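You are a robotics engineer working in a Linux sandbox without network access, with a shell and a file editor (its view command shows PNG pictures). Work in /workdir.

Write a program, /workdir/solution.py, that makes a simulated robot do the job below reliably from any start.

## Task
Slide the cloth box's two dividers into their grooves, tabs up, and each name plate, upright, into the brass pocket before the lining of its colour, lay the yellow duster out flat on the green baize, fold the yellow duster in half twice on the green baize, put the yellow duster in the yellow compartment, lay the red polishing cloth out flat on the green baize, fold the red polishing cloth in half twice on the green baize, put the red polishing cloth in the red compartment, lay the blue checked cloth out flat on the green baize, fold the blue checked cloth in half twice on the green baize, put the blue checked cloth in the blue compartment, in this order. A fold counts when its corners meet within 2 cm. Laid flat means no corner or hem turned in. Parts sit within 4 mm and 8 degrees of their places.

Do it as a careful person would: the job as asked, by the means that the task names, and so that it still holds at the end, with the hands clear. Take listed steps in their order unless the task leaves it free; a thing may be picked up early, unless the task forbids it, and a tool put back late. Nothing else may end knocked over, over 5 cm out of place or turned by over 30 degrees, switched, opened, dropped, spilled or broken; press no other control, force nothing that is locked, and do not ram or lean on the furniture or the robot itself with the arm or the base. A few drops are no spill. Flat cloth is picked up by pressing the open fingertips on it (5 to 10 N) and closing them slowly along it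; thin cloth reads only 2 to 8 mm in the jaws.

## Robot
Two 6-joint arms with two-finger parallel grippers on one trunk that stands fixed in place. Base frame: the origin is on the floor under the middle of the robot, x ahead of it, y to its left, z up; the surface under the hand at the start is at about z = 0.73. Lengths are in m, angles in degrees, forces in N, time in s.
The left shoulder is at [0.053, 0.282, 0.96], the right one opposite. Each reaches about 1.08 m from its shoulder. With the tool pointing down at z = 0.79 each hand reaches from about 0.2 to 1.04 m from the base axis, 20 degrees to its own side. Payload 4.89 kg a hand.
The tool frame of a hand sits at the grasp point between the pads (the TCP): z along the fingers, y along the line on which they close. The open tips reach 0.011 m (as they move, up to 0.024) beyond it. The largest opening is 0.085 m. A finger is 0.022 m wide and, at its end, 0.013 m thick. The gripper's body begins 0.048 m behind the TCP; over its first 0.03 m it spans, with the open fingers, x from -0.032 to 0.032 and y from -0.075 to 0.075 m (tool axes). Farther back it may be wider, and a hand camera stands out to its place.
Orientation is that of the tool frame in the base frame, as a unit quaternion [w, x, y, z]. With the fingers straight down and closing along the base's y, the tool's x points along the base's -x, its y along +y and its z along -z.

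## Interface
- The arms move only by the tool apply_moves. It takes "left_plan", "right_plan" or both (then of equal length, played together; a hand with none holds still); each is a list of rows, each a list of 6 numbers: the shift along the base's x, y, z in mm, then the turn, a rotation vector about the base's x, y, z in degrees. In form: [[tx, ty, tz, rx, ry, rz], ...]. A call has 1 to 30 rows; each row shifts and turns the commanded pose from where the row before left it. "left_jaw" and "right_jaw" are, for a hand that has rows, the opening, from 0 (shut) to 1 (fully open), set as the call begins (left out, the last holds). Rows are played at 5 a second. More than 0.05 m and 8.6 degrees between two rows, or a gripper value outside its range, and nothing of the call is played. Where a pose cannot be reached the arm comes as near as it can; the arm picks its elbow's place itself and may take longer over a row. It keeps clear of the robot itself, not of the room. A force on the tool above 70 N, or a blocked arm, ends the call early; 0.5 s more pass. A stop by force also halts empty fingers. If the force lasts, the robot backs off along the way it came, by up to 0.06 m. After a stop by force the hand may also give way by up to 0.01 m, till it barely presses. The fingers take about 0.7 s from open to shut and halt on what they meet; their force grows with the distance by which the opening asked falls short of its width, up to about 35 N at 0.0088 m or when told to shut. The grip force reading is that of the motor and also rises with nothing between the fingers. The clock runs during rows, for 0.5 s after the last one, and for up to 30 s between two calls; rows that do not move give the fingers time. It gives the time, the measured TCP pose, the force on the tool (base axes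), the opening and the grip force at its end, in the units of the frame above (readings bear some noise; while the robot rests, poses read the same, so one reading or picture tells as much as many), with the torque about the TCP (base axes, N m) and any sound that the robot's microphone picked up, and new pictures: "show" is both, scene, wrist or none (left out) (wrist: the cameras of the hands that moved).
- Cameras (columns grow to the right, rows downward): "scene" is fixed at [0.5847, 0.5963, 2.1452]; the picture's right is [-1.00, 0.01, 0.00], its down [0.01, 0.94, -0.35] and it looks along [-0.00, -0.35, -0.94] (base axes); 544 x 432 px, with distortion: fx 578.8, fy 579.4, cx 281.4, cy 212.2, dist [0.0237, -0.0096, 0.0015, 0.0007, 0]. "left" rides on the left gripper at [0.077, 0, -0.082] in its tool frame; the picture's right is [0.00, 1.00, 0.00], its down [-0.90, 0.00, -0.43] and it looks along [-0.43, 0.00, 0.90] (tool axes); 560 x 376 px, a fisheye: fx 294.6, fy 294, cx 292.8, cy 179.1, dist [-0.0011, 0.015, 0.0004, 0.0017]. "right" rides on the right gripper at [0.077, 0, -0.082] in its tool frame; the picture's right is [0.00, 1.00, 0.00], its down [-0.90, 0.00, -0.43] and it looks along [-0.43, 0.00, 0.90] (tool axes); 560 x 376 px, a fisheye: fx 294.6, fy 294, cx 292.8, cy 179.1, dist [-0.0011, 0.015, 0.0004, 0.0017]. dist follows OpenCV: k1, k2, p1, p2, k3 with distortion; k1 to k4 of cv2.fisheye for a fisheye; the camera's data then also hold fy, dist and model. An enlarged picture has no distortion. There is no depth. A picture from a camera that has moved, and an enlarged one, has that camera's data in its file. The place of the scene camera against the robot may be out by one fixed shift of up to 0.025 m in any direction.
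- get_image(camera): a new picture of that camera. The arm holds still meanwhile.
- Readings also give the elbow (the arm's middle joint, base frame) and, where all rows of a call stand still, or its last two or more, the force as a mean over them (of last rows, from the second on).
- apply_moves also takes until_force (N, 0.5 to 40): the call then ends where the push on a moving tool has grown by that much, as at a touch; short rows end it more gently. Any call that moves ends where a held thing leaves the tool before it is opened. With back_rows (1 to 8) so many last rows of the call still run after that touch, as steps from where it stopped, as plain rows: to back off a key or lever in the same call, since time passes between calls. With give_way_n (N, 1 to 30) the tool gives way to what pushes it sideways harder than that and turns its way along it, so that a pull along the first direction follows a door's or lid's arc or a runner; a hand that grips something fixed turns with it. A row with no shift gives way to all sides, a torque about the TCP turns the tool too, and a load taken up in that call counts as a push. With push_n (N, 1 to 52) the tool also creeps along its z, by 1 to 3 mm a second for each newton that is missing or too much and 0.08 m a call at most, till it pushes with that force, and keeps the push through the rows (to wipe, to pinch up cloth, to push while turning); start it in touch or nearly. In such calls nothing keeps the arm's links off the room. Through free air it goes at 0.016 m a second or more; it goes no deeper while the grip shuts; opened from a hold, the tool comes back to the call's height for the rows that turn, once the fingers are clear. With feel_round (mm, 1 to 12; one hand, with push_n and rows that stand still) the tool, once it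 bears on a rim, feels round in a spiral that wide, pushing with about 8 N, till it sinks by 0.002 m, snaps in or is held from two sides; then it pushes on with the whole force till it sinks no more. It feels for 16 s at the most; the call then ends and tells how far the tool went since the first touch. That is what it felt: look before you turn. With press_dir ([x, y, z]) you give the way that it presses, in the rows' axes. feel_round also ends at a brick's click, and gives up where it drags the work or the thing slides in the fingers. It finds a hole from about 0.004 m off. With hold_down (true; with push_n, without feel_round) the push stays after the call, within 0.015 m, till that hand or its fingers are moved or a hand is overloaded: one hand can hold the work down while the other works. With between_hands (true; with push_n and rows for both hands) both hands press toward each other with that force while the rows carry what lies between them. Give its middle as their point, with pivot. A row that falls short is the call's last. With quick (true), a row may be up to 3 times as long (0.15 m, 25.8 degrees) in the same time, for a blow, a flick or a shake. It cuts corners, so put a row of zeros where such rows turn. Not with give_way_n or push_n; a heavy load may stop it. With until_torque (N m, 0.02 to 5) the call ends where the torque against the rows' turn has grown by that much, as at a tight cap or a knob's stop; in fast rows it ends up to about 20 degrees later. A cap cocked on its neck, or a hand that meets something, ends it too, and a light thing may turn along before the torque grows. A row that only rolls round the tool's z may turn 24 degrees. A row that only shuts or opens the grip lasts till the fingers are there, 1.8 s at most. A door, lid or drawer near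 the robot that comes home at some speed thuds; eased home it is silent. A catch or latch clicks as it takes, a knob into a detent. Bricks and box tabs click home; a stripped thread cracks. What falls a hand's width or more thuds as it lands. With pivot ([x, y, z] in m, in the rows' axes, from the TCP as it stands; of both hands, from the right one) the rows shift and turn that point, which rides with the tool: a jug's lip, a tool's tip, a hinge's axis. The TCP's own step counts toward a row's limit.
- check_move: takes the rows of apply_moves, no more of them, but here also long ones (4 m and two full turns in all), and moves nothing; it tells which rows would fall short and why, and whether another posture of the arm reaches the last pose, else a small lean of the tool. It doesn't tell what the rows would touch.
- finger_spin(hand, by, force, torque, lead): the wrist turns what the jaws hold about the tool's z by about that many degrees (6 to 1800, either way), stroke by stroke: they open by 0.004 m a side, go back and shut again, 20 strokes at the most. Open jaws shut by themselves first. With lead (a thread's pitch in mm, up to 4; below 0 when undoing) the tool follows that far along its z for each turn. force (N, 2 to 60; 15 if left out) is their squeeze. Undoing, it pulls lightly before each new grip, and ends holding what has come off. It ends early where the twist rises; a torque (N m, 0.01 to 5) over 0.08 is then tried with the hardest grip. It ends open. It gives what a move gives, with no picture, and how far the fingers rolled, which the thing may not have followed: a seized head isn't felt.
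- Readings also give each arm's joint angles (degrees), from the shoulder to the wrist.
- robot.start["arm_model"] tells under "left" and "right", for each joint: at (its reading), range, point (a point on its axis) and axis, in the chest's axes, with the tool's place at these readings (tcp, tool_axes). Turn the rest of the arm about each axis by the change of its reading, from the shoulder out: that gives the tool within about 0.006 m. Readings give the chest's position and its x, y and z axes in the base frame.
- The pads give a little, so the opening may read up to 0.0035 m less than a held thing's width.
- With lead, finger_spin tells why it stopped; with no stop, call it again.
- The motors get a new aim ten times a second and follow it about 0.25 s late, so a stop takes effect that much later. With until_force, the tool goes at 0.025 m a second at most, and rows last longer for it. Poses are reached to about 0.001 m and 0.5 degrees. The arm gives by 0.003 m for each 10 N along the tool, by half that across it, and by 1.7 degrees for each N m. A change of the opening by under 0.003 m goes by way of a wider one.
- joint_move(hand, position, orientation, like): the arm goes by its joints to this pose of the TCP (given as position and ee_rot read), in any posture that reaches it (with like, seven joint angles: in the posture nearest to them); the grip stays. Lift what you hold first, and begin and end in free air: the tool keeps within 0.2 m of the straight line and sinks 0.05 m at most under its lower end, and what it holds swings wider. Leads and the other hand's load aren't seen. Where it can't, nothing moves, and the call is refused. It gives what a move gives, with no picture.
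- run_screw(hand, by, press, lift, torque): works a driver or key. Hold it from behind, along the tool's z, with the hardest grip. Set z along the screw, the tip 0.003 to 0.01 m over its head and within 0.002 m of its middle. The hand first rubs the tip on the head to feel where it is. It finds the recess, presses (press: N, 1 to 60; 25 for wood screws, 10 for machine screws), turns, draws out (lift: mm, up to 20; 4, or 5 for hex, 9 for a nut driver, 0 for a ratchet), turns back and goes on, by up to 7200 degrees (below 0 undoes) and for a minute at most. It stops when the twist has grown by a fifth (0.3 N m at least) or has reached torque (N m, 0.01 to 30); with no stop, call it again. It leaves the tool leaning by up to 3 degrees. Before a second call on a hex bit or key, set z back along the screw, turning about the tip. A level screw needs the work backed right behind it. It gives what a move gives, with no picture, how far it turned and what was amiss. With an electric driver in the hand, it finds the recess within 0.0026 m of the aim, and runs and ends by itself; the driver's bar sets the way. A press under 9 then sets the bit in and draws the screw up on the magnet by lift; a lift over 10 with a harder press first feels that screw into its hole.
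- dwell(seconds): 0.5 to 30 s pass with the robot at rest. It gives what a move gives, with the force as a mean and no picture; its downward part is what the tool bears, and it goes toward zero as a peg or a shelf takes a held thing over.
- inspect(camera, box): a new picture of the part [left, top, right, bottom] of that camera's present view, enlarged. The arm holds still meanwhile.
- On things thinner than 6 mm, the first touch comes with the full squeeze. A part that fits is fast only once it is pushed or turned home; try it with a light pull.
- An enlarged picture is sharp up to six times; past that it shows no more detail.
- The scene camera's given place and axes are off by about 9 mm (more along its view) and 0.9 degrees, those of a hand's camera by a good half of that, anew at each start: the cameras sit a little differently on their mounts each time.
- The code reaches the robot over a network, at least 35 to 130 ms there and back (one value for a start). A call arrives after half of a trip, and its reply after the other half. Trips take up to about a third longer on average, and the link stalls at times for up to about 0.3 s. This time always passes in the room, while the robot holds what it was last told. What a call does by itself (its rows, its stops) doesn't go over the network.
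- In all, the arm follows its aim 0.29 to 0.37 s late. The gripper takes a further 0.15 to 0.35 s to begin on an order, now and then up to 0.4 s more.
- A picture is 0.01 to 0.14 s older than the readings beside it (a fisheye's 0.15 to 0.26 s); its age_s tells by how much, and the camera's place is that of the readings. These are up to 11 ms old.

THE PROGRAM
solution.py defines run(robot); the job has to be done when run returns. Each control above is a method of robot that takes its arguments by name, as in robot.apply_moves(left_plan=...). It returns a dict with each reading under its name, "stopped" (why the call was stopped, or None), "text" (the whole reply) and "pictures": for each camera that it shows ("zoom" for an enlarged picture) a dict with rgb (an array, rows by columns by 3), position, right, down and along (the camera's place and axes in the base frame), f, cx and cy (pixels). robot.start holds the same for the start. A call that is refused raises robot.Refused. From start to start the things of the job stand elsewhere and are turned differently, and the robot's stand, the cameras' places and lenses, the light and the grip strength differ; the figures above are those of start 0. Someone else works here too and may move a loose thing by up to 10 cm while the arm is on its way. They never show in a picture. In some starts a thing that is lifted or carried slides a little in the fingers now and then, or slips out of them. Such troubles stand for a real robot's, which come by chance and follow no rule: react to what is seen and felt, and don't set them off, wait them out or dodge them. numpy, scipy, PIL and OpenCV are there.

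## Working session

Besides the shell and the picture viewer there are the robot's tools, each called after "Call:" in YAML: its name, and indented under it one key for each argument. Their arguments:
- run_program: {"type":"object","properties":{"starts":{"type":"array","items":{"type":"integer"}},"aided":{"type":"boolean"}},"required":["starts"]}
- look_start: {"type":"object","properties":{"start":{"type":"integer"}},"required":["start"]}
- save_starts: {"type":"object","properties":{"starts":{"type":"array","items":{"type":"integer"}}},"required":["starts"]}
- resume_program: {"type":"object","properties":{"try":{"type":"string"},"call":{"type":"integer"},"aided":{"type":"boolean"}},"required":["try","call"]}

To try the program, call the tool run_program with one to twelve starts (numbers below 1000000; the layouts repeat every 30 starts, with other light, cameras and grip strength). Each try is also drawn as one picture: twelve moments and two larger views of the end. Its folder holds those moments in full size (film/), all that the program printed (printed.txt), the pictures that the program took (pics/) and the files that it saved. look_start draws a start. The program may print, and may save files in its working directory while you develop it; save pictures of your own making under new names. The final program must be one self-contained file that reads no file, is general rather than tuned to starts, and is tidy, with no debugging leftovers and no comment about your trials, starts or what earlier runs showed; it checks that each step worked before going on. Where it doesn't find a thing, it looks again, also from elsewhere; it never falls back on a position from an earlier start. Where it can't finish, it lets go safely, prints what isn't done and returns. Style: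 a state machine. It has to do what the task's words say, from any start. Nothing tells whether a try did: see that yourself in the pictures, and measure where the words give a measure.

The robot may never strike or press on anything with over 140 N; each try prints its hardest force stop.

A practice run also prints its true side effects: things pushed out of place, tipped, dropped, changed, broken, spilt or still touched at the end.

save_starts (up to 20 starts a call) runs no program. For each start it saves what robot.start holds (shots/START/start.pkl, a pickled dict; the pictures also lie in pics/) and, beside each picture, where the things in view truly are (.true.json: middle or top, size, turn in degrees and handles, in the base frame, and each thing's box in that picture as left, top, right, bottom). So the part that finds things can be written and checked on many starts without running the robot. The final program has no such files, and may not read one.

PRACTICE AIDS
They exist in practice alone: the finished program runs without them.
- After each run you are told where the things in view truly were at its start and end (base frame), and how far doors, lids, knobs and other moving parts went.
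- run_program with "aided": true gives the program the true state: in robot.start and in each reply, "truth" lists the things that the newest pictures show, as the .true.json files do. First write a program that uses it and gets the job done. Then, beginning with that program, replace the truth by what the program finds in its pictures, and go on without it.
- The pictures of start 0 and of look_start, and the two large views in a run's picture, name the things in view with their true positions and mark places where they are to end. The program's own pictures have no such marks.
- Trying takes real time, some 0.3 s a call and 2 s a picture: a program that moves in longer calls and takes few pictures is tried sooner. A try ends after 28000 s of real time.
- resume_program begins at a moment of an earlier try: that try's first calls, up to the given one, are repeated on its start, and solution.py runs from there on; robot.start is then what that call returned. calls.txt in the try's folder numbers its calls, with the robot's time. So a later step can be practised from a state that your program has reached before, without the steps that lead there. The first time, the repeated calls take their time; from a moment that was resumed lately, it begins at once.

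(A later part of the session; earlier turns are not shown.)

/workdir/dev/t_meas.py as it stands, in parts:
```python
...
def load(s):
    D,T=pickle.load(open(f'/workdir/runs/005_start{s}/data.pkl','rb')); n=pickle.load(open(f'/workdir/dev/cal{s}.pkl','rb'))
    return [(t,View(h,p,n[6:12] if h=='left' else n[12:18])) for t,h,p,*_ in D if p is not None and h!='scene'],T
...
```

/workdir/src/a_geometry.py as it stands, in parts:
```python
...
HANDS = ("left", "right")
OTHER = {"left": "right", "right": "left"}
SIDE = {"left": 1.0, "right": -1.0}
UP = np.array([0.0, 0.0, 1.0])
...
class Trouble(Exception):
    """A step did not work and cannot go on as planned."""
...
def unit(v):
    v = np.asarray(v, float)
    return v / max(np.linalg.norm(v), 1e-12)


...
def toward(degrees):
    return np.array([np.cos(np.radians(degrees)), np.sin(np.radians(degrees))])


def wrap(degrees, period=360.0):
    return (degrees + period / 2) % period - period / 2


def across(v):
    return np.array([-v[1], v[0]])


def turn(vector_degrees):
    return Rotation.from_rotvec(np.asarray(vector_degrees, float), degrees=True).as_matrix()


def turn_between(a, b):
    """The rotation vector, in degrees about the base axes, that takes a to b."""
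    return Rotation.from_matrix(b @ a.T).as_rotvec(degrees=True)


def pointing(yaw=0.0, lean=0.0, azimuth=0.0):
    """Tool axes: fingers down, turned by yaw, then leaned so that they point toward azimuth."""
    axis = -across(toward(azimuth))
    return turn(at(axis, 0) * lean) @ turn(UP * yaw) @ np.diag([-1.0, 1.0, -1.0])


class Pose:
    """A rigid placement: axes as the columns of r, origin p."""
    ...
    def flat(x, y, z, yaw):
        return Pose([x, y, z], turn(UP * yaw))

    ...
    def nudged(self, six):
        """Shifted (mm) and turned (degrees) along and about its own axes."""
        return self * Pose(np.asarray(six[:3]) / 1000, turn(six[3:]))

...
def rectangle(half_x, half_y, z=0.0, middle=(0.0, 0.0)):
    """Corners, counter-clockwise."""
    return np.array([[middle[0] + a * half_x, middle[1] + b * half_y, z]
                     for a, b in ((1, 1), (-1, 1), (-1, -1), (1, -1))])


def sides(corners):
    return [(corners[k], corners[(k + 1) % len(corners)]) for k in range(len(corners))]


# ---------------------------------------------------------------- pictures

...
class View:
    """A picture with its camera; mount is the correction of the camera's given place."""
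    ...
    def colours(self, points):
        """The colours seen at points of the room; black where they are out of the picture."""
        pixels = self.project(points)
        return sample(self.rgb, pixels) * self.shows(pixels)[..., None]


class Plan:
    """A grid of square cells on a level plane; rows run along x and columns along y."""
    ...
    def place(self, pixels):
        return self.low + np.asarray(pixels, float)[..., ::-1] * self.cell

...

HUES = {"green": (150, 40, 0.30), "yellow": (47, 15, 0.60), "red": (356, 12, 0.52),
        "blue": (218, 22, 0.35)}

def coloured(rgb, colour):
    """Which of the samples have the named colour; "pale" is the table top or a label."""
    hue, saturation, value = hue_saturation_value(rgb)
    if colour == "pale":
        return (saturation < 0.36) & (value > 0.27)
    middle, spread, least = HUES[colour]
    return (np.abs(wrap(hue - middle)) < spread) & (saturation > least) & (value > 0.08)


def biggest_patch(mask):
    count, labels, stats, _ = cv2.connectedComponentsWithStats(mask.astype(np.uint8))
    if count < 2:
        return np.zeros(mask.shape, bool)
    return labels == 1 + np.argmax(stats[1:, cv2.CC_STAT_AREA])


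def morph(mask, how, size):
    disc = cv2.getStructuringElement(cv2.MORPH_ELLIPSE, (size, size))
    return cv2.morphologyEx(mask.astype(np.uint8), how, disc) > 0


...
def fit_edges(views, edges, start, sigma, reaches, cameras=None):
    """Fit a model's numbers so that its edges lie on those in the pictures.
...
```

```bash
cd /workdir/src; python3 - <<'E'
s=open('a_geometry.py').read()
a=s.index('HUES = {'); b=s.index('def coloured')
s=s[:a]+'''# Middle of the hue, its spread, and the least saturation.
HUES = {"green": (138, 38, 0.26), "yellow": (45, 13, 0.60), "red": (358, 11, 0.52),
        "blue": (218, 24, 0.20), "oak": (32, 10, 0.36)}


'''+s[b:]
open('a_geometry.py','w').write(s)
E
cat > b_robot.py <<'E'
# ---------------------------------------------------------------- the arms

WIDEST = 0.085
CAMERA = np.array([0.077, 0.0, -0.082])


def tip_reach(opening):
    """How far the fingertips stand beyond the TCP at this opening."""
    return np.sqrt(0.057 ** 2 - (opening / 2 - 0.005) ** 2) - 0.0325


def swing_and_twist(r):
    """Split tool axes into a lean (rotation vector, degrees) and a yaw before it."""
    axis = np.cross(-UP, r[:, 2])
    lean = unit(axis) * np.degrees(np.arctan2(np.linalg.norm(axis), -r[2, 2]))
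    return lean, heading(-(turn(-lean) @ r)[:, 0])


class Arm:
    """What one arm can reach, worked out from the robot's own model of it."""

    def __init__(self, model, chest):
        points = np.array(model["point"]) + chest
        pitch = np.array(model["axis"][1])
        tcp = np.array(model["tcp"]) + chest

        def in_plane(v):
            return np.linalg.norm(v - pitch * (v @ pitch))

        self.base = points[0]
        self.offset = (points[5] - points[0]) @ pitch
        self.span = in_plane(points[3] - points[1]) + in_plane(points[4] - points[3])
        self.crank = in_plane(points[6] - points[5] - np.array(model["axis"][6])
                              * ((points[6] - points[5]) @ model["axis"][6]))
        self.hand_length = abs((tcp - points[5]) @ model["axis"][6])

    def wrist(self, pose):
        return pose.p - self.hand_length * pose.r[:, 2]

    def heading(self, pose):
        out = (self.wrist(pose) - self.base)[:2]
        return heading(out) - np.degrees(np.arcsin(np.clip(self.offset / np.linalg.norm(out), -1, 1)))

    def slack(self, pose):
        """Room left before a joint's end, in metres; below zero the pose is out of reach."""
        pitch = at(across(toward(self.heading(pose))), 0)
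        crank = np.cross(pose.r[:, 2], pitch)
        upright = np.linalg.norm(crank)
        crank = unit(crank)
        length = np.linalg.norm(self.wrist(pose) - self.crank * crank - self.offset * pitch - self.base)
        roll = np.degrees(np.arccos(np.clip(-pose.r[:, 0] @ crank, -1, 1)))
        return min(self.span - 0.012 - length, length - 0.16, (168 - roll) / 500, (upright - 0.4) / 4)

    def yaw(self, pose):
        """The tool's yaw, counted so that equal steps of it do not cross the wrist's stop."""
        ahead = self.heading(pose)
        return ahead + wrap(swing_and_twist(pose.r)[1] - ahead)

    def between(self, a, b, share):
        lean = (1 - share) * swing_and_twist(a.r)[0] + share * swing_and_twist(b.r)[0]
        yaw = (1 - share) * self.yaw(a) + share * self.yaw(b)
        return Pose(a.p + share * (b.p - a.p), turn(lean) @ pointing(yaw))


class Body:
    """The robot: moves by poses, and takes pictures with corrected cameras."""

    def __init__(self, robot):
        self.robot = robot
        self.readings = robot.start
        chest = np.array(robot.start["chest position"])
        self.arms = {hand: Arm(robot.start["arm_model"][hand], chest) for hand in HANDS}
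        self.mounts = {camera: np.zeros(6) for camera in HANDS + ("scene",)}

    def pose(self, hand):
        w, x, y, z = self.readings[hand + "_ee_rot"]
        return Pose(self.readings[hand + "_position"], Rotation.from_quat([x, y, z, w]).as_matrix())

    def opening(self, hand):
        return self.readings[hand + "_opening"]

    def force(self, hand):
        return np.array(self.readings.get(hand + "_mean force", self.readings[hand + "_contact_force"]))

    def reaches(self, hand, pose):
        return self.arms[hand].slack(pose) > 0

    def outward(self, hand, point):
        return heading(np.asarray(point)[:2] - self.arms[hand].base[:2])

    def play(self, rows, jaws=None, **options):
        """Play rows for one hand or both; tells whether they ran to their end."""
        count = max(len(r) for r in rows.values())
        rows = {hand: list(r) + [np.zeros(6)] * (count - len(r)) for hand, r in rows.items()}
        orders = {hand + "_jaw": float(np.clip(width / WIDEST, 0, 1)) for hand, width in (jaws or {}).items()}
        for first in range(0, count, 30):
            plans = {hand + "_plan": [[float(v) for v in row] for row in r[first:first + 30]]
                     for hand, r in rows.items()}
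            self.readings = self.robot.apply_moves(**plans, **orders, **options)
            orders = {}
            dbg_call(self, plans, jaws, options)  #DBG
            if self.readings["stopped"]:
                return False
        return True

    def rows_along(self, paths, step, degrees):
        """Rows that lead each hand through its poses, the hands keeping step with each other."""
        rows = {hand: [] for hand in paths}
        last = {hand: self.pose(hand) for hand in paths}
        for goals in zip(*paths.values()):
            goals = dict(zip(paths, goals))
            count = 1
            for hand, goal in goals.items():
                marks = [self.arms[hand].between(last[hand], goal, s) for s in np.linspace(0, 1, 9)]
                angle = 8 * max(np.linalg.norm(turn_between(a.r, b.r)) for a, b in zip(marks, marks[1:]))
                count = max(count, np.linalg.norm(goal.p - last[hand].p) / step, angle / degrees)
            count = int(np.ceil(count))
            for hand, goal in goals.items():
                marks = [self.arms[hand].between(last[hand], goal, s) for s in np.linspace(0, 1, count + 1)]
                rows[hand] += [np.r_[(b.p - a.p) * 1000, turn_between(a.r, b.r)] for a, b in zip(marks, marks[1:])]
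            last = goals
        return rows

    def follow(self, paths, step=0.045, degrees=8.0, jaws=None, rest=0, **options):
        """Lead hands through lists of poses; tells whether no stop came in between."""
        rows = self.rows_along(paths, step, degrees)
        for hand in rows:
            rows[hand] += [np.zeros(6)] * rest
        return self.play(rows, jaws, **options)

    def travel(self, paths, **how):
        """Follow paths through free air, and make sure that the hands arrive."""
        done = self.follow(paths, **how)
        for hand, path in paths.items():
            here = self.pose(hand)
            miss = np.linalg.norm(here.p - path[-1].p), np.linalg.norm(turn_between(here.r, path[-1].r))
            if not done or miss[0] > 0.015 or miss[1] > 5:
                raise Trouble(f"the {hand} hand did not get where it was sent")

    def hurry(self, paths, **how):
        """Travel briskly, for empty hands well above the table."""
        self.travel(paths, step=0.08, degrees=17.0, quick=True, **how)

    def settle(self, goals):
        """Take out what is left between the hands and their goals."""
        for _ in range(2):
            if all(np.linalg.norm(self.pose(hand).p - goal.p) < 0.0005 and
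                   np.linalg.norm(turn_between(self.pose(hand).r, goal.r)) < 0.25 for hand, goal in goals.items()):
                break
            self.follow({hand: [goal] for hand, goal in goals.items()})

    def shift(self, shifts, step=0.045, jaws=None, **options):
        """Shift hands from their commanded places."""
        count = max(1, int(np.ceil(max(np.linalg.norm(s) for s in shifts.values()) / step)))
        return self.play({hand: [np.r_[np.asarray(s) * 1000 / count, 0, 0, 0]] * count
                          for hand, s in shifts.items()}, jaws, **options)

    def stay(self, hands, rows=1, jaw=None, **options):
        jaws = None if jaw is None else {hand: jaw for hand in hands}
        return self.play({hand: [np.zeros(6)] * rows for hand in hands}, jaws, **options)

    def look(self, camera, box=None):
        if box is None:
            picture = self.robot.get_image(camera=camera)["pictures"][camera]
        else:
            picture = self.robot.inspect(camera=camera, box=[int(v) for v in box])["pictures"]["zoom"]
        dbg_view(camera, picture, self.mounts[camera])  #DBG
        return View(camera, picture, self.mounts[camera])

    def viewpoint(self, hand, target, distance, yaw=0.0, off_axis=15.0, lean=0.0, azimuth=None):
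        """A pose from which the hand's camera sees target, off_axis degrees from the fingers' way."""
        sight = turn([0, -off_axis, 0]) @ UP
        away = self.outward(hand, target)
        for more in range(0, 61, 3):
            r = pointing(yaw, lean, yaw if azimuth is None else azimuth)
            r = turn(at(-across(toward(away)), 0) * more) @ r
            pose = Pose(np.asarray(target) - r @ (distance * sight + CAMERA), r)
            if self.reaches(hand, pose):
                return pose
        raise Trouble(f"the {hand} hand cannot get a view of that place")

    def stance(self, hand, point, yaw=0.0, lean=0.0, azimuth=0.0):
        """A pose with the TCP at point, leaned away from the shoulder no more than it takes."""
        away = at(-across(toward(self.outward(hand, point))), 0)
        for more in range(0, 76, 3):
            pose = Pose(point, turn(away * more) @ pointing(yaw, lean, azimuth))
            if self.reaches(hand, pose):
                return pose
        raise Trouble(f"the {hand} hand cannot reach that place")
E
cat > c_table.py <<'E'
# ---------------------------------------------------------------- the table

BAIZE_HALF = (0.1525, 0.175)
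TABLE_HALF_WIDTH = 0.52
TABLE_DEPTH = 0.54
NOMINAL_LEVEL = 0.73


def green_middle(views):
    """The middle of the baize as these views show it, or None."""
    plan = Plan((0.1, -1.0), (1.2, 1.0), NOMINAL_LEVEL, 0.004)
    green = sum(coloured(view.colours(plan.points), "green") for view in views) > 0
    rows, columns = np.nonzero(biggest_patch(morph(green, cv2.MORPH_OPEN, 5)))
    if len(rows) * plan.cell ** 2 < 0.04:
        return None
    low = plan.place([np.percentile(columns, 0.5), np.percentile(rows, 0.5)])
    high = plan.place([np.percentile(columns, 99.5), np.percentile(rows, 99.5)])
    if np.any(np.abs(high - low - 2 * np.array(BAIZE_HALF)) > 0.06):
        return None
    return (low + high) / 2


def calibrate(views, middle, level, level_sigma):
    """Fit the baize's place and the hand cameras' mounts to the baize's edges."""
    def edges(n):
        return [(a, b, between("green", "pale")) for a, b in sides(Pose.flat(*n[:4])(rectangle(*BAIZE_HALF)))]

    def cameras(n, view):
        return view.given.nudged(n[4:10] if view.camera == "left" else n[10:16])

    n, support = fit_edges(views, edges, [*middle[:2], level, 0] + [0] * 12,
                           [0.03, 0.03, level_sigma, 3] + [4, 4, 4, 0.5, 0.5, 0.5] * 2,
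                           [0.03, 0.01, 0.003, 0.001], cameras)
    dbg("calibration", n, support)  #DBG
    if np.sort(support)[1] < 60:
        raise Trouble("too little of the baize's edge was seen")
    return Pose.flat(*n[:4]), {"left": n[4:10], "right": n[10:16]}


class Table:
    """Where the baize and the table are, and the places where idle hands wait."""

    def __init__(self, body):
        self.body = body
        self.middle = self.level = self.near = None

    def at(self, x, y, height=0.0):
        """A point given from the middle of the baize."""
        return np.array([self.middle[0] + x, self.middle[1] + y, self.level + height])

    def waiting_pose(self, hand):
        spot = self.at(-0.04, 0.36 * SIDE[hand], 0.25)
        spot[:2] = self.body.arms[hand].base[:2] + unit(spot[:2] - self.body.arms[hand].base[:2]) * np.clip(
            np.linalg.norm(spot[:2] - self.body.arms[hand].base[:2]), 0.4, 0.75)
        return self.body.stance(hand, spot)

    def send(self, goals, jaws=None, rest=0):
        """Bring empty hands to these poses over the top of things; None sends a hand to wait."""
        body = self.body
        goals = {hand: goal or self.waiting_pose(hand) for hand, goal in goals.items()}
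        paths = {}
        for hand, goal in goals.items():
            here = body.pose(hand)
            paths[hand] = [self.raised(hand, here), self.raised(hand, goal), goal]
        keep = [k for k in range(2) if any(
            np.linalg.norm(path[k].p - (path[2] if k else body.pose(hand)).p) > 0.005 for hand, path in paths.items())]
        body.hurry({hand: [path[k] for k in keep + [2]] for hand, path in paths.items()}, jaws=jaws, rest=rest)

    def raised(self, hand, pose):
        return Pose(at(pose.p, max(pose.p[2], self.level + 0.125)), pose.r)

    def find_baize(self):
        body = self.body
        views = [View(camera, picture) for camera, picture in body.robot.start["pictures"].items()]
        middle = green_middle(views)
        for sideways in (0.12, 0.12, -0.2):
            if middle is not None:
                break
            body.shift({hand: [0, sideways * SIDE[hand], 0] for hand in HANDS})
            views += [body.look(camera) for camera in HANDS + ("scene",)]
            middle = green_middle(views[-3:])
            middle = green_middle(views) if middle is None else middle
        if middle is None:
            raise Trouble("the green baize was not found")
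        self.middle, self.level = middle, NOMINAL_LEVEL

    def survey(self):
        """Find the baize, calibrate both hand cameras on it, and feel the table's height."""
        body = self.body
        self.find_baize()
        views = []
        for hand in HANDS:
            goals = {OTHER[hand]: None}
            for yaw, distance, lean in ((70, 0.30, 0), (0, 0.27, 14), (-70, 0.30, 0), (0, 0.37, 0)):
                goals[hand] = body.viewpoint(hand, self.at(0, 0), distance, yaw * SIDE[hand], 17, lean)
                if len(goals) == 2:
                    self.send({OTHER[hand]: None})
                self.send({hand: goals[hand]}, rest=2)
                views.append(body.look(hand))
                goals = {}
        baize, _ = calibrate(views, self.middle, self.level, 0.02)
        self.middle, self.level = baize.p[:2], baize.p[2]
        hand = "right" if body.reaches("right", Pose(self.at(0, -0.1, 0.1), pointing())) else "left"
        self.level = self.feel_level(hand)
        baize, mounts = calibrate(views, self.middle, self.level, 1e-6)
        self.middle = baize.p[:2]
        body.mounts.update(mounts)
        self.near = self.find_near_edge(views)
        dbg("table", self.middle, self.level, self.near)  #DBG
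        return views

    def feel_level(self, hand):
        body = self.body
        spot = Pose(self.at(0, 0.1 * SIDE[hand], 0.125), pointing())
        self.send({OTHER[hand]: None, hand: spot}, jaws={hand: 0.02})
        body.travel({hand: [Pose(at(spot.p, self.level + tip_reach(0.02) + 0.012), spot.r)]}, step=0.03)
        if body.shift({hand: -0.024 * UP}, step=0.003, until_force=3):
            raise Trouble("the table was not felt where it was seen")
        body.stay([hand], 3)
        level = body.pose(hand).p[2] - tip_reach(0.02)
        dbg("touch", level, body.force(hand))  #DBG
        body.shift({hand: 0.1 * UP}, jaws={hand: WIDEST})
        return level

    def find_near_edge(self, views):
        def edges(n):
            return [(at((n[0], self.middle[1] + 0.17), self.level), at((n[0], self.middle[1] - 0.17), self.level),
                     lambda a, b: coloured(a, "pale") & (a.sum(-1) > 1.1 * b.sum(-1)))]

        guess = self.middle[0] - BAIZE_HALF[0] - 0.017
        n, _ = fit_edges(views, edges, [guess], [0.01], [0.008, 0.002])
        return n[0]
E
cd ..; cat > dev/dbg.py <<'E'
import os, pickle, sys, time, re
import numpy as np, cv2
np.set_printoptions(precision=4, suppress=True, linewidth=220)
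_S = {"log": None, "n": 0, "t0": time.time(), "t": 0, "v": 0, "im": 0, "off": False}
def dbg(*a):
    if _S["off"]:
        if _S["off"] == "print": print(*a)
        return
    if _S["log"] is None: _S["log"] = open("log.txt", "a")
    print(f"[c{_S['n']} t{_S['t']:.0f} r{time.time()-_S['t0']:.0f}]", *a, file=_S["log"], flush=True)
def dbg_call(body, plans, jaws, options):
    r = body.readings; _S["n"] += 1; _S["t"] = r["t"]
    extra = [l[:170] for l in r["text"].split("\n") if not l.startswith(("left_", "right_", "t:", "chest", "left joints", "right joints", "stops so far"))]
    o = ""
    for k, p in plans.items():
        h = k[:-5]
        o += f" {h[0].upper()}{len(p)} {np.array(r[h+'_position'])} F{r.get(h+'_mean force', r[h+'_contact_force'])} w{r[h+'_opening']*1000:.1f}"
    dbg("  mv", o, options or "", extra or "")
def dbg_view(camera, picture, mount):
    _S["n"] += 1; _S["v"] += 1
    os.makedirs("views", exist_ok=True)
    p = dict(picture); p["rgb"] = cv2.imencode(".png", p["rgb"])[1]
    pickle.dump((camera, p, mount), open(f"views/{_S['n']:04d}.pkl", "wb"))
    dbg("  look", camera)
def load_view(f):
    camera, p, mount = pickle.load(open(f, "rb")); p["rgb"] = cv2.imdecode(p["rgb"], 1)
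    return camera, p, mount
def dbg_image(name, rgb):
    if _S["off"]:
        _S["last"] = rgb; return
    os.makedirs("dbg", exist_ok=True); _S["im"] += 1
    cv2.imwrite(f"dbg/{_S['n']:04d}_{_S['im']:03d}_{name}.jpg", np.ascontiguousarray(np.clip(rgb, 0, 255).astype(np.uint8)[..., ::-1]), [cv2.IMWRITE_JPEG_QUALITY, 92])
def start_number():
    m = re.search(r"start(\d+)", os.getcwd()); return int(m.group(1)) if m else -1
def dbg_save(name, obj):
    pickle.dump(obj, open(name, "wb"))
E
cat > build.py <<'E'
#!/usr/bin/env python3
"""build.py [experiment.py] : development build;  build.py final : the clean file"""
import sys,glob,re
arg=sys.argv[1] if len(sys.argv)>1 else None
parts=[open(f).read().rstrip('\n')+'\n' for f in sorted(glob.glob('/workdir/src/*.py'))]
src='\n\n'.join(parts)
hook="import sys; sys.path.insert(0, '/workdir/dev'); from dbg import *; from dbg import _S\n"
open('/workdir/dev/lib.py','w').write(hook+src)
if arg=='final':
    src=''.join(l for l in src.splitlines(True) if not l.rstrip().endswith('#DBG'))
    assert 'dbg' not in src.lower()
else:
    src=hook+src+('\n\n'+open(arg).read() if arg else '')
open('/workdir/solution.py','w').write(src)
compile(src,'solution.py','exec')
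E
mkdir -p exp; cat > exp/e1.py <<'E'
def run(robot):
    body=Body(robot); table=Table(body)
    a=body.arms['left']; dbg(vars(a))
    table.survey()
    dbg_save(f'/workdir/dev/cal/{start_number()}.pkl',(body.mounts,table.middle,table.level,table.near))
E
mkdir -p dev/cal; python3 build.py exp/e1.py; cd dev; python3 - <<'E'
from lib import *
import pickle,json,glob
_S['off']='print'
for i in range(40):
    s=pickle.load(open(f'../shots/{i}/start.pkl','rb'))
    for f in glob.glob(f'../shots/{i}/pics/*.true.json'):
        for t in json.load(open(f))['things']:
            if t['name']=='green baize': b=t['top']
    m=green_middle([View(c,p) for c,p in s['pictures'].items()])
    print(i,None if m is None else np.round((m-b[:2])*1000),end=' ')
class R: start=s
B=Body(R); print(vars(B.arms['left']),vars(B.arms['right']))
D,T=pickle.load(open('../runs/005_start0/data.pkl','rb'))
for t,h,p,r,cp,cR in D:
    if t=='cal': B.readings=r; print(h,round(B.arms[h].slack(B.pose(h)),3),round(B.arms[h].heading(B.pose(h)),1),r[h+'_joint angles'])
E
```

```text
Traceback (most recent call last):
  File "<stdin>", line 3, in <module>
NameError: name '_S' is not defined
```

```bash
cd /workdir; ls; ls src dev exp; cat build.py; cat src/a_geometry.py
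```

```text
build.py
dev
exp
mo.py
mont.py
pics
runs
shots
solution.py
src
start0
tab.py
v
dev:
FF.pkl
__pycache__
cal
cal0.pkl
cal7.pkl
dbg.py
lib.py
t_cal.py
t_cal2.py
t_col.py
t_m2.py
t_m3.py
t_meas.py
xl.py

exp:
e1.py

src:
a_geometry.py
b_robot.py
c_table.py
#!/usr/bin/env python3
"""build.py [experiment.py] : development build;  build.py final : the clean file"""
import sys,glob,re
arg=sys.argv[1] if len(sys.argv)>1 else None
parts=[open(f).read().rstrip('\n')+'\n' for f in sorted(glob.glob('/workdir/src/*.py'))]
src='\n\n'.join(parts)
hook="import sys; sys.path.insert(0, '/workdir/dev'); from dbg import *; from dbg import _S\n"
open('/workdir/dev/lib.py','w').write(hook+src)
if arg=='final':
    src=''.join(l for l in src.splitlines(True) if not l.rstrip().endswith('#DBG'))
    assert 'dbg' not in src.lower()
else:
    src=hook+src+('\n\n'+open(arg).read() if arg else '')
open('/workdir/solution.py','w').write(src)
compile(src,'solution.py','exec')
import cv2
import numpy as np
from scipy.optimize import least_squares
from scipy.spatial.transform import Rotation

HANDS = ("left", "right")
OTHER = {"left": "right", "right": "left"}
SIDE = {"left": 1.0, "right": -1.0}
UP = np.array([0.0, 0.0, 1.0])
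GAMMA = 2.2


class Trouble(Exception):
    """A step did not work and cannot go on as planned."""


# ---------------------------------------------------------------- geometry

def unit(v):
    v = np.asarray(v, float)
    return v / max(np.linalg.norm(v), 1e-12)


def at(xy, z):
    return np.array([xy[0], xy[1], z], float)


def heading(v):
    return float(np.degrees(np.arctan2(v[1], v[0])))


def toward(degrees):
    return np.array([np.cos(np.radians(degrees)), np.sin(np.radians(degrees))])


def wrap(degrees, period=360.0):
    return (degrees + period / 2) % period - period / 2


def across(v):
    return np.array([-v[1], v[0]])


def turn(vector_degrees):
    return Rotation.from_rotvec(np.asarray(vector_degrees, float), degrees=True).as_matrix()


def turn_between(a, b):
    """The rotation vector, in degrees about the base axes, that takes a to b."""
    return Rotation.from_matrix(b @ a.T).as_rotvec(degrees=True)


def pointing(yaw=0.0, lean=0.0, azimuth=0.0):
    """Tool axes: fingers down, turned by yaw, then leaned so that they point toward azimuth."""
    axis = -across(toward(azimuth))
    return turn(at(axis, 0) * lean) @ turn(UP * yaw) @ np.diag([-1.0, 1.0, -1.0])


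class Pose:
    """A rigid placement: axes as the columns of r, origin p."""

    def __init__(self, p, r=None):
        self.p = np.array(p, float)
        self.r = np.eye(3) if r is None else np.array(r, float)

    @staticmethod
    def flat(x, y, z, yaw):
        return Pose([x, y, z], turn(UP * yaw))

    def __call__(self, points):
        return np.asarray(points, float) @ self.r.T + self.p

    def __mul__(self, other):
        return Pose(self(other.p), self.r @ other.r)

    def inverse(self):
        return Pose(-self.r.T @ self.p, self.r.T)

    def shifted(self, by):
        return Pose(self.p + np.asarray(by, float), self.r)

    def nudged(self, six):
        """Shifted (mm) and turned (degrees) along and about its own axes."""
        return self * Pose(np.asarray(six[:3]) / 1000, turn(six[3:]))

    @property
    def yaw(self):
        return heading(self.r[:, 0])


def rectangle(half_x, half_y, z=0.0, middle=(0.0, 0.0)):
    """Corners, counter-clockwise."""
    return np.array([[middle[0] + a * half_x, middle[1] + b * half_y, z]
                     for a, b in ((1, 1), (-1, 1), (-1, -1), (1, -1))])


def sides(corners):
    return [(corners[k], corners[(k + 1) % len(corners)]) for k in range(len(corners))]


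# ---------------------------------------------------------------- pictures

def sample(image, pixels):
    """Bilinear samples of an image at an array of (column, row) positions."""
    shape = pixels.shape[:-1]
    flat = np.ascontiguousarray(pixels, np.float32).reshape(-1, 2)
    count = len(flat)
    flat = np.vstack([flat, np.zeros((-count % 1024, 2), np.float32)]).reshape(-1, 1024, 2)
    out = cv2.remap(image, flat, None, cv2.INTER_LINEAR, borderMode=cv2.BORDER_CONSTANT)
    return out.reshape((-1,) + image.shape[2:])[:count].reshape(shape + image.shape[2:])


class View:
    """A picture with its camera; mount is the correction of the camera's given place."""

    def __init__(self, camera, picture, mount=np.zeros(6)):
        self.camera = camera
        self.rgb = picture["rgb"].astype(np.float32)
        self.size = np.array(self.rgb.shape[1::-1])
        axes = np.column_stack([picture["right"], picture["down"], picture["along"]])
        self.given = Pose(picture["position"], Rotation.from_matrix(axes).as_matrix())
        self.focal = np.array([picture["f"], picture.get("fy", picture["f"])])
        self.centre = np.array([picture["cx"], picture["cy"]]) - 0.5
        self.model = picture.get("model")
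        self.dist = picture.get("dist")
        self.pose = self.given.nudged(mount)

    def project(self, points, pose=None):
        c = (pose or self.pose).inverse()(points)
        if self.model == "fisheye":
            r = np.maximum(np.hypot(c[..., 0], c[..., 1]), 1e-9)
            angle = np.arctan2(r, c[..., 2])
            xy = c[..., :2] * (self._bent(np.minimum(angle, 1.5)) / r)[..., None]
        else:
            xy = c[..., :2] / np.maximum(c[..., 2:], 1e-3)
            if self.model:
                xy = self._distorted(np.clip(xy, -1.5, 1.5))
        return xy * self.focal + self.centre

    def _bent(self, angle):
        return angle * (1 + sum(k * angle ** (2 * n + 2) for n, k in enumerate(self.dist)))

    def _distorted(self, xy):
        k1, k2, p1, p2, k3 = self.dist
        x, y = xy[..., 0], xy[..., 1]
        s = x * x + y * y
        g = 1 + s * (k1 + s * (k2 + s * k3))
        return np.stack([x * g + 2 * p1 * x * y + p2 * (s + 2 * x * x),
                         y * g + p1 * (s + 2 * y * y) + 2 * p2 * x * y], -1)

    def rays(self, pixels):
        seen = (np.asarray(pixels, float) - self.centre) / self.focal
        if self.model == "fisheye":
            r = np.maximum(np.linalg.norm(seen, axis=-1, keepdims=True), 1e-9)
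            angle = r.copy()
            for _ in range(6):
                angle -= (self._bent(angle) - r) * angle / self._bent(angle)
            d = np.concatenate([seen / r * np.sin(angle), np.cos(angle)], -1)
        else:
            xy = seen.copy()
            for _ in range(6 if self.model else 0):
                xy -= self._distorted(xy) - seen
            d = np.concatenate([xy, np.ones_like(xy[..., :1])], -1)
            d /= np.linalg.norm(d, axis=-1, keepdims=True)
        return d @ self.pose.r.T

    def on_level(self, pixels, z):
        """Where the pixels' rays meet the level plane at z."""
        d = self.rays(pixels)
        return self.pose.p + d * ((z - self.pose.p[2]) / np.minimum(d[..., 2:], -1e-6))

    def shows(self, pixels, margin=1.0):
        return np.all((pixels >= margin) & (pixels <= self.size - 1 - margin), axis=-1)

    def colours(self, points):
        """The colours seen at points of the room; black where they are out of the picture."""
        pixels = self.project(points)
        return sample(self.rgb, pixels) * self.shows(pixels)[..., None]


class Plan:
    """A grid of square cells on a level plane; rows run along x and columns along y."""

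    def __init__(self, low, high, z, cell):
        self.low, self.cell = np.array(low, float), cell
        self.shape = tuple(np.round((np.array(high) - self.low) / cell).astype(int))
        rows, columns = np.indices(self.shape)
        self.points = np.dstack([self.low[0] + rows * cell, self.low[1] + columns * cell,
                                 np.full(self.shape, float(z))])

    def place(self, pixels):
        return self.low + np.asarray(pixels, float)[..., ::-1] * self.cell

    def pixel(self, points):
        return ((np.asarray(points, float)[..., :2] - self.low) / self.cell)[..., ::-1]

    def region(self, polygon):
        mask = np.zeros(self.shape, np.uint8)
        cv2.fillPoly(mask, [np.round(self.pixel(polygon) * 16).astype(np.int32)], 1, shift=4)
        return mask > 0


def hue_saturation_value(rgb):
    hsv = cv2.cvtColor(np.ascontiguousarray(rgb, np.float32).reshape(-1, 1, 3) / 255, cv2.COLOR_RGB2HSV)
    return [hsv[..., k].reshape(rgb.shape[:-1]) for k in range(3)]


# Middle of the hue, its spread, and the least saturation.
HUES = {"green": (138, 38, 0.26), "yellow": (45, 13, 0.60), "red": (358, 11, 0.52),
        "blue": (218, 24, 0.20), "oak": (32, 10, 0.36)}


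def coloured(rgb, colour):
    """Which of the samples have the named colour; "pale" is the table top or a label."""
    hue, saturation, value = hue_saturation_value(rgb)
    if colour == "pale":
        return (saturation < 0.36) & (value > 0.27)
    middle, spread, least = HUES[colour]
    return (np.abs(wrap(hue - middle)) < spread) & (saturation > least) & (value > 0.08)


def biggest_patch(mask):
    count, labels, stats, _ = cv2.connectedComponentsWithStats(mask.astype(np.uint8))
    if count < 2:
        return np.zeros(mask.shape, bool)
    return labels == 1 + np.argmax(stats[1:, cv2.CC_STAT_AREA])


def morph(mask, how, size):
    disc = cv2.getStructuringElement(cv2.MORPH_ELLIPSE, (size, size))
    return cv2.morphologyEx(mask.astype(np.uint8), how, disc) > 0


def trace_edge(view, a, b, reach, test, spacing=4.0):
    """Find the edge that is expected from a to b, at most reach pixels to either side.

    test(colours on the left, colours on the right) tells where a step is of the right
    kind, left and right as seen in the picture when going from a to b. Gives the shares
    along the edge at which it was found, the pixels, and the picture's normals there.
    """
    coarse = view.project(a + np.linspace(0, 1, 9)[:, None] * (b - a))
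    count = int(np.clip(np.linalg.norm(np.diff(coarse, axis=0), axis=1).sum() / spacing, 3, 80))
    share = (np.arange(count) + 0.5) / count
    points = a + share[:, None] * (b - a)
    pixels = view.project(points)
    along = view.project(points + 1e-3 * (b - a)) - pixels
    along /= np.maximum(np.linalg.norm(along, axis=1, keepdims=True), 1e-9)
    normal = np.column_stack([-along[:, 1], along[:, 0]])
    offsets = np.arange(-np.ceil(reach) - 3.5, np.ceil(reach) + 3.6, 0.5)
    lines = pixels[:, None] + offsets[:, None] * normal[:, None]
    profile = sum(sample(view.rgb, lines + k * along[:, None]) for k in (-1.0, 0.0, 1.0)) / 3
    inner = np.arange(7, len(offsets) - 7)
    before, after = profile[:, inner - 6], profile[:, inner + 6]
    step = np.linalg.norm(profile[:, inner + 2] - profile[:, inner - 2], axis=-1)
    visible = view.shows(lines[:, inner - 7], 2) & view.shows(lines[:, inner + 7], 2)
    best = np.argmax(step * (test(before, after) & visible), axis=1)
    k = np.arange(count)
    good = (test(before, after) & visible)[k, best] & (step[k, best] > 10)
    left, right = before[k, best] ** GAMMA, after[k, best] ** GAMMA
    window = profile[k[:, None], inner[best][:, None] + np.arange(-5, 6)] ** GAMMA
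    blend = np.einsum("nkc,nc->nk", window - left[:, None], right - left)
    blend /= np.maximum(np.sum((right - left) ** 2, axis=1), 1.0)[:, None]
    where = offsets[inner[best]] + 0.5 * (5.5 - np.clip(blend, 0, 1).sum(axis=1))
    return share[good], (pixels + where[:, None] * normal)[good], normal[good]


def fit_edges(views, edges, start, sigma, reaches, cameras=None):
    """Fit a model's numbers so that its edges lie on those in the pictures.

    edges(numbers) lists (a, b, test); sigma is how far each number may stray from start;
    reaches are the search widths of the passes, in metres; cameras(numbers, view), if
    given, is the pose of a view's camera. Gives the numbers and, for each edge, the
    number of pixels that agree with them.
    """
    start, sigma = np.array(start, float), np.array(sigma, float)
    numbers = start.copy()
    support = np.zeros(len(edges(numbers)))
    for reach in reaches:
        found = []
        for view in views:
            if cameras:
                view.pose = cameras(numbers, view)
            parts = []
            for index, (a, b, test) in enumerate(edges(numbers)):
                width = reach * view.focal[0] / np.linalg.norm((a + b) / 2 - view.pose.p)
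                share, pixels, normal = trace_edge(view, a, b, max(width, 1.5), test)
                parts.append(np.column_stack([np.full(len(share), index), share, pixels, normal]))
            found.append(np.vstack(parts))

        def misses(scaled):
            trial = start + scaled * sigma
            ends = np.array([edge[:2] for edge in edges(trial)])
            out = []
            for view, rows in zip(views, found):
                a, b = ends[rows[:, 0].astype(int)].transpose(1, 0, 2)
                seen = view.project(a + rows[:, 1:2] * (b - a), cameras(trial, view) if cameras else None)
                out.append(np.sum((seen - rows[:, 2:4]) * rows[:, 4:6], axis=1))
            return np.concatenate(out + [0.4 * scaled])

        scaled = least_squares(misses, (numbers - start) / sigma, loss="soft_l1", f_scale=0.4, max_nfev=25).x
        scaled = least_squares(misses, scaled, loss="cauchy", f_scale=0.6, max_nfev=15).x
        numbers = start + scaled * sigma
        indices = np.vstack(found)[:, 0].astype(int)
        support = np.bincount(indices, np.abs(misses(scaled)[:len(indices)]) < 1.0, len(support))
        fit_edges.last = (found, misses(scaled)[:len(indices)])  #DBG
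    if cameras:
        for view in views:
            view.pose = cameras(numbers, view)
    return numbers, support


def between(left, right):
    """An edge test for two named colours."""
    return lambda a, b: coloured(a, left) & coloured(b, right)
```

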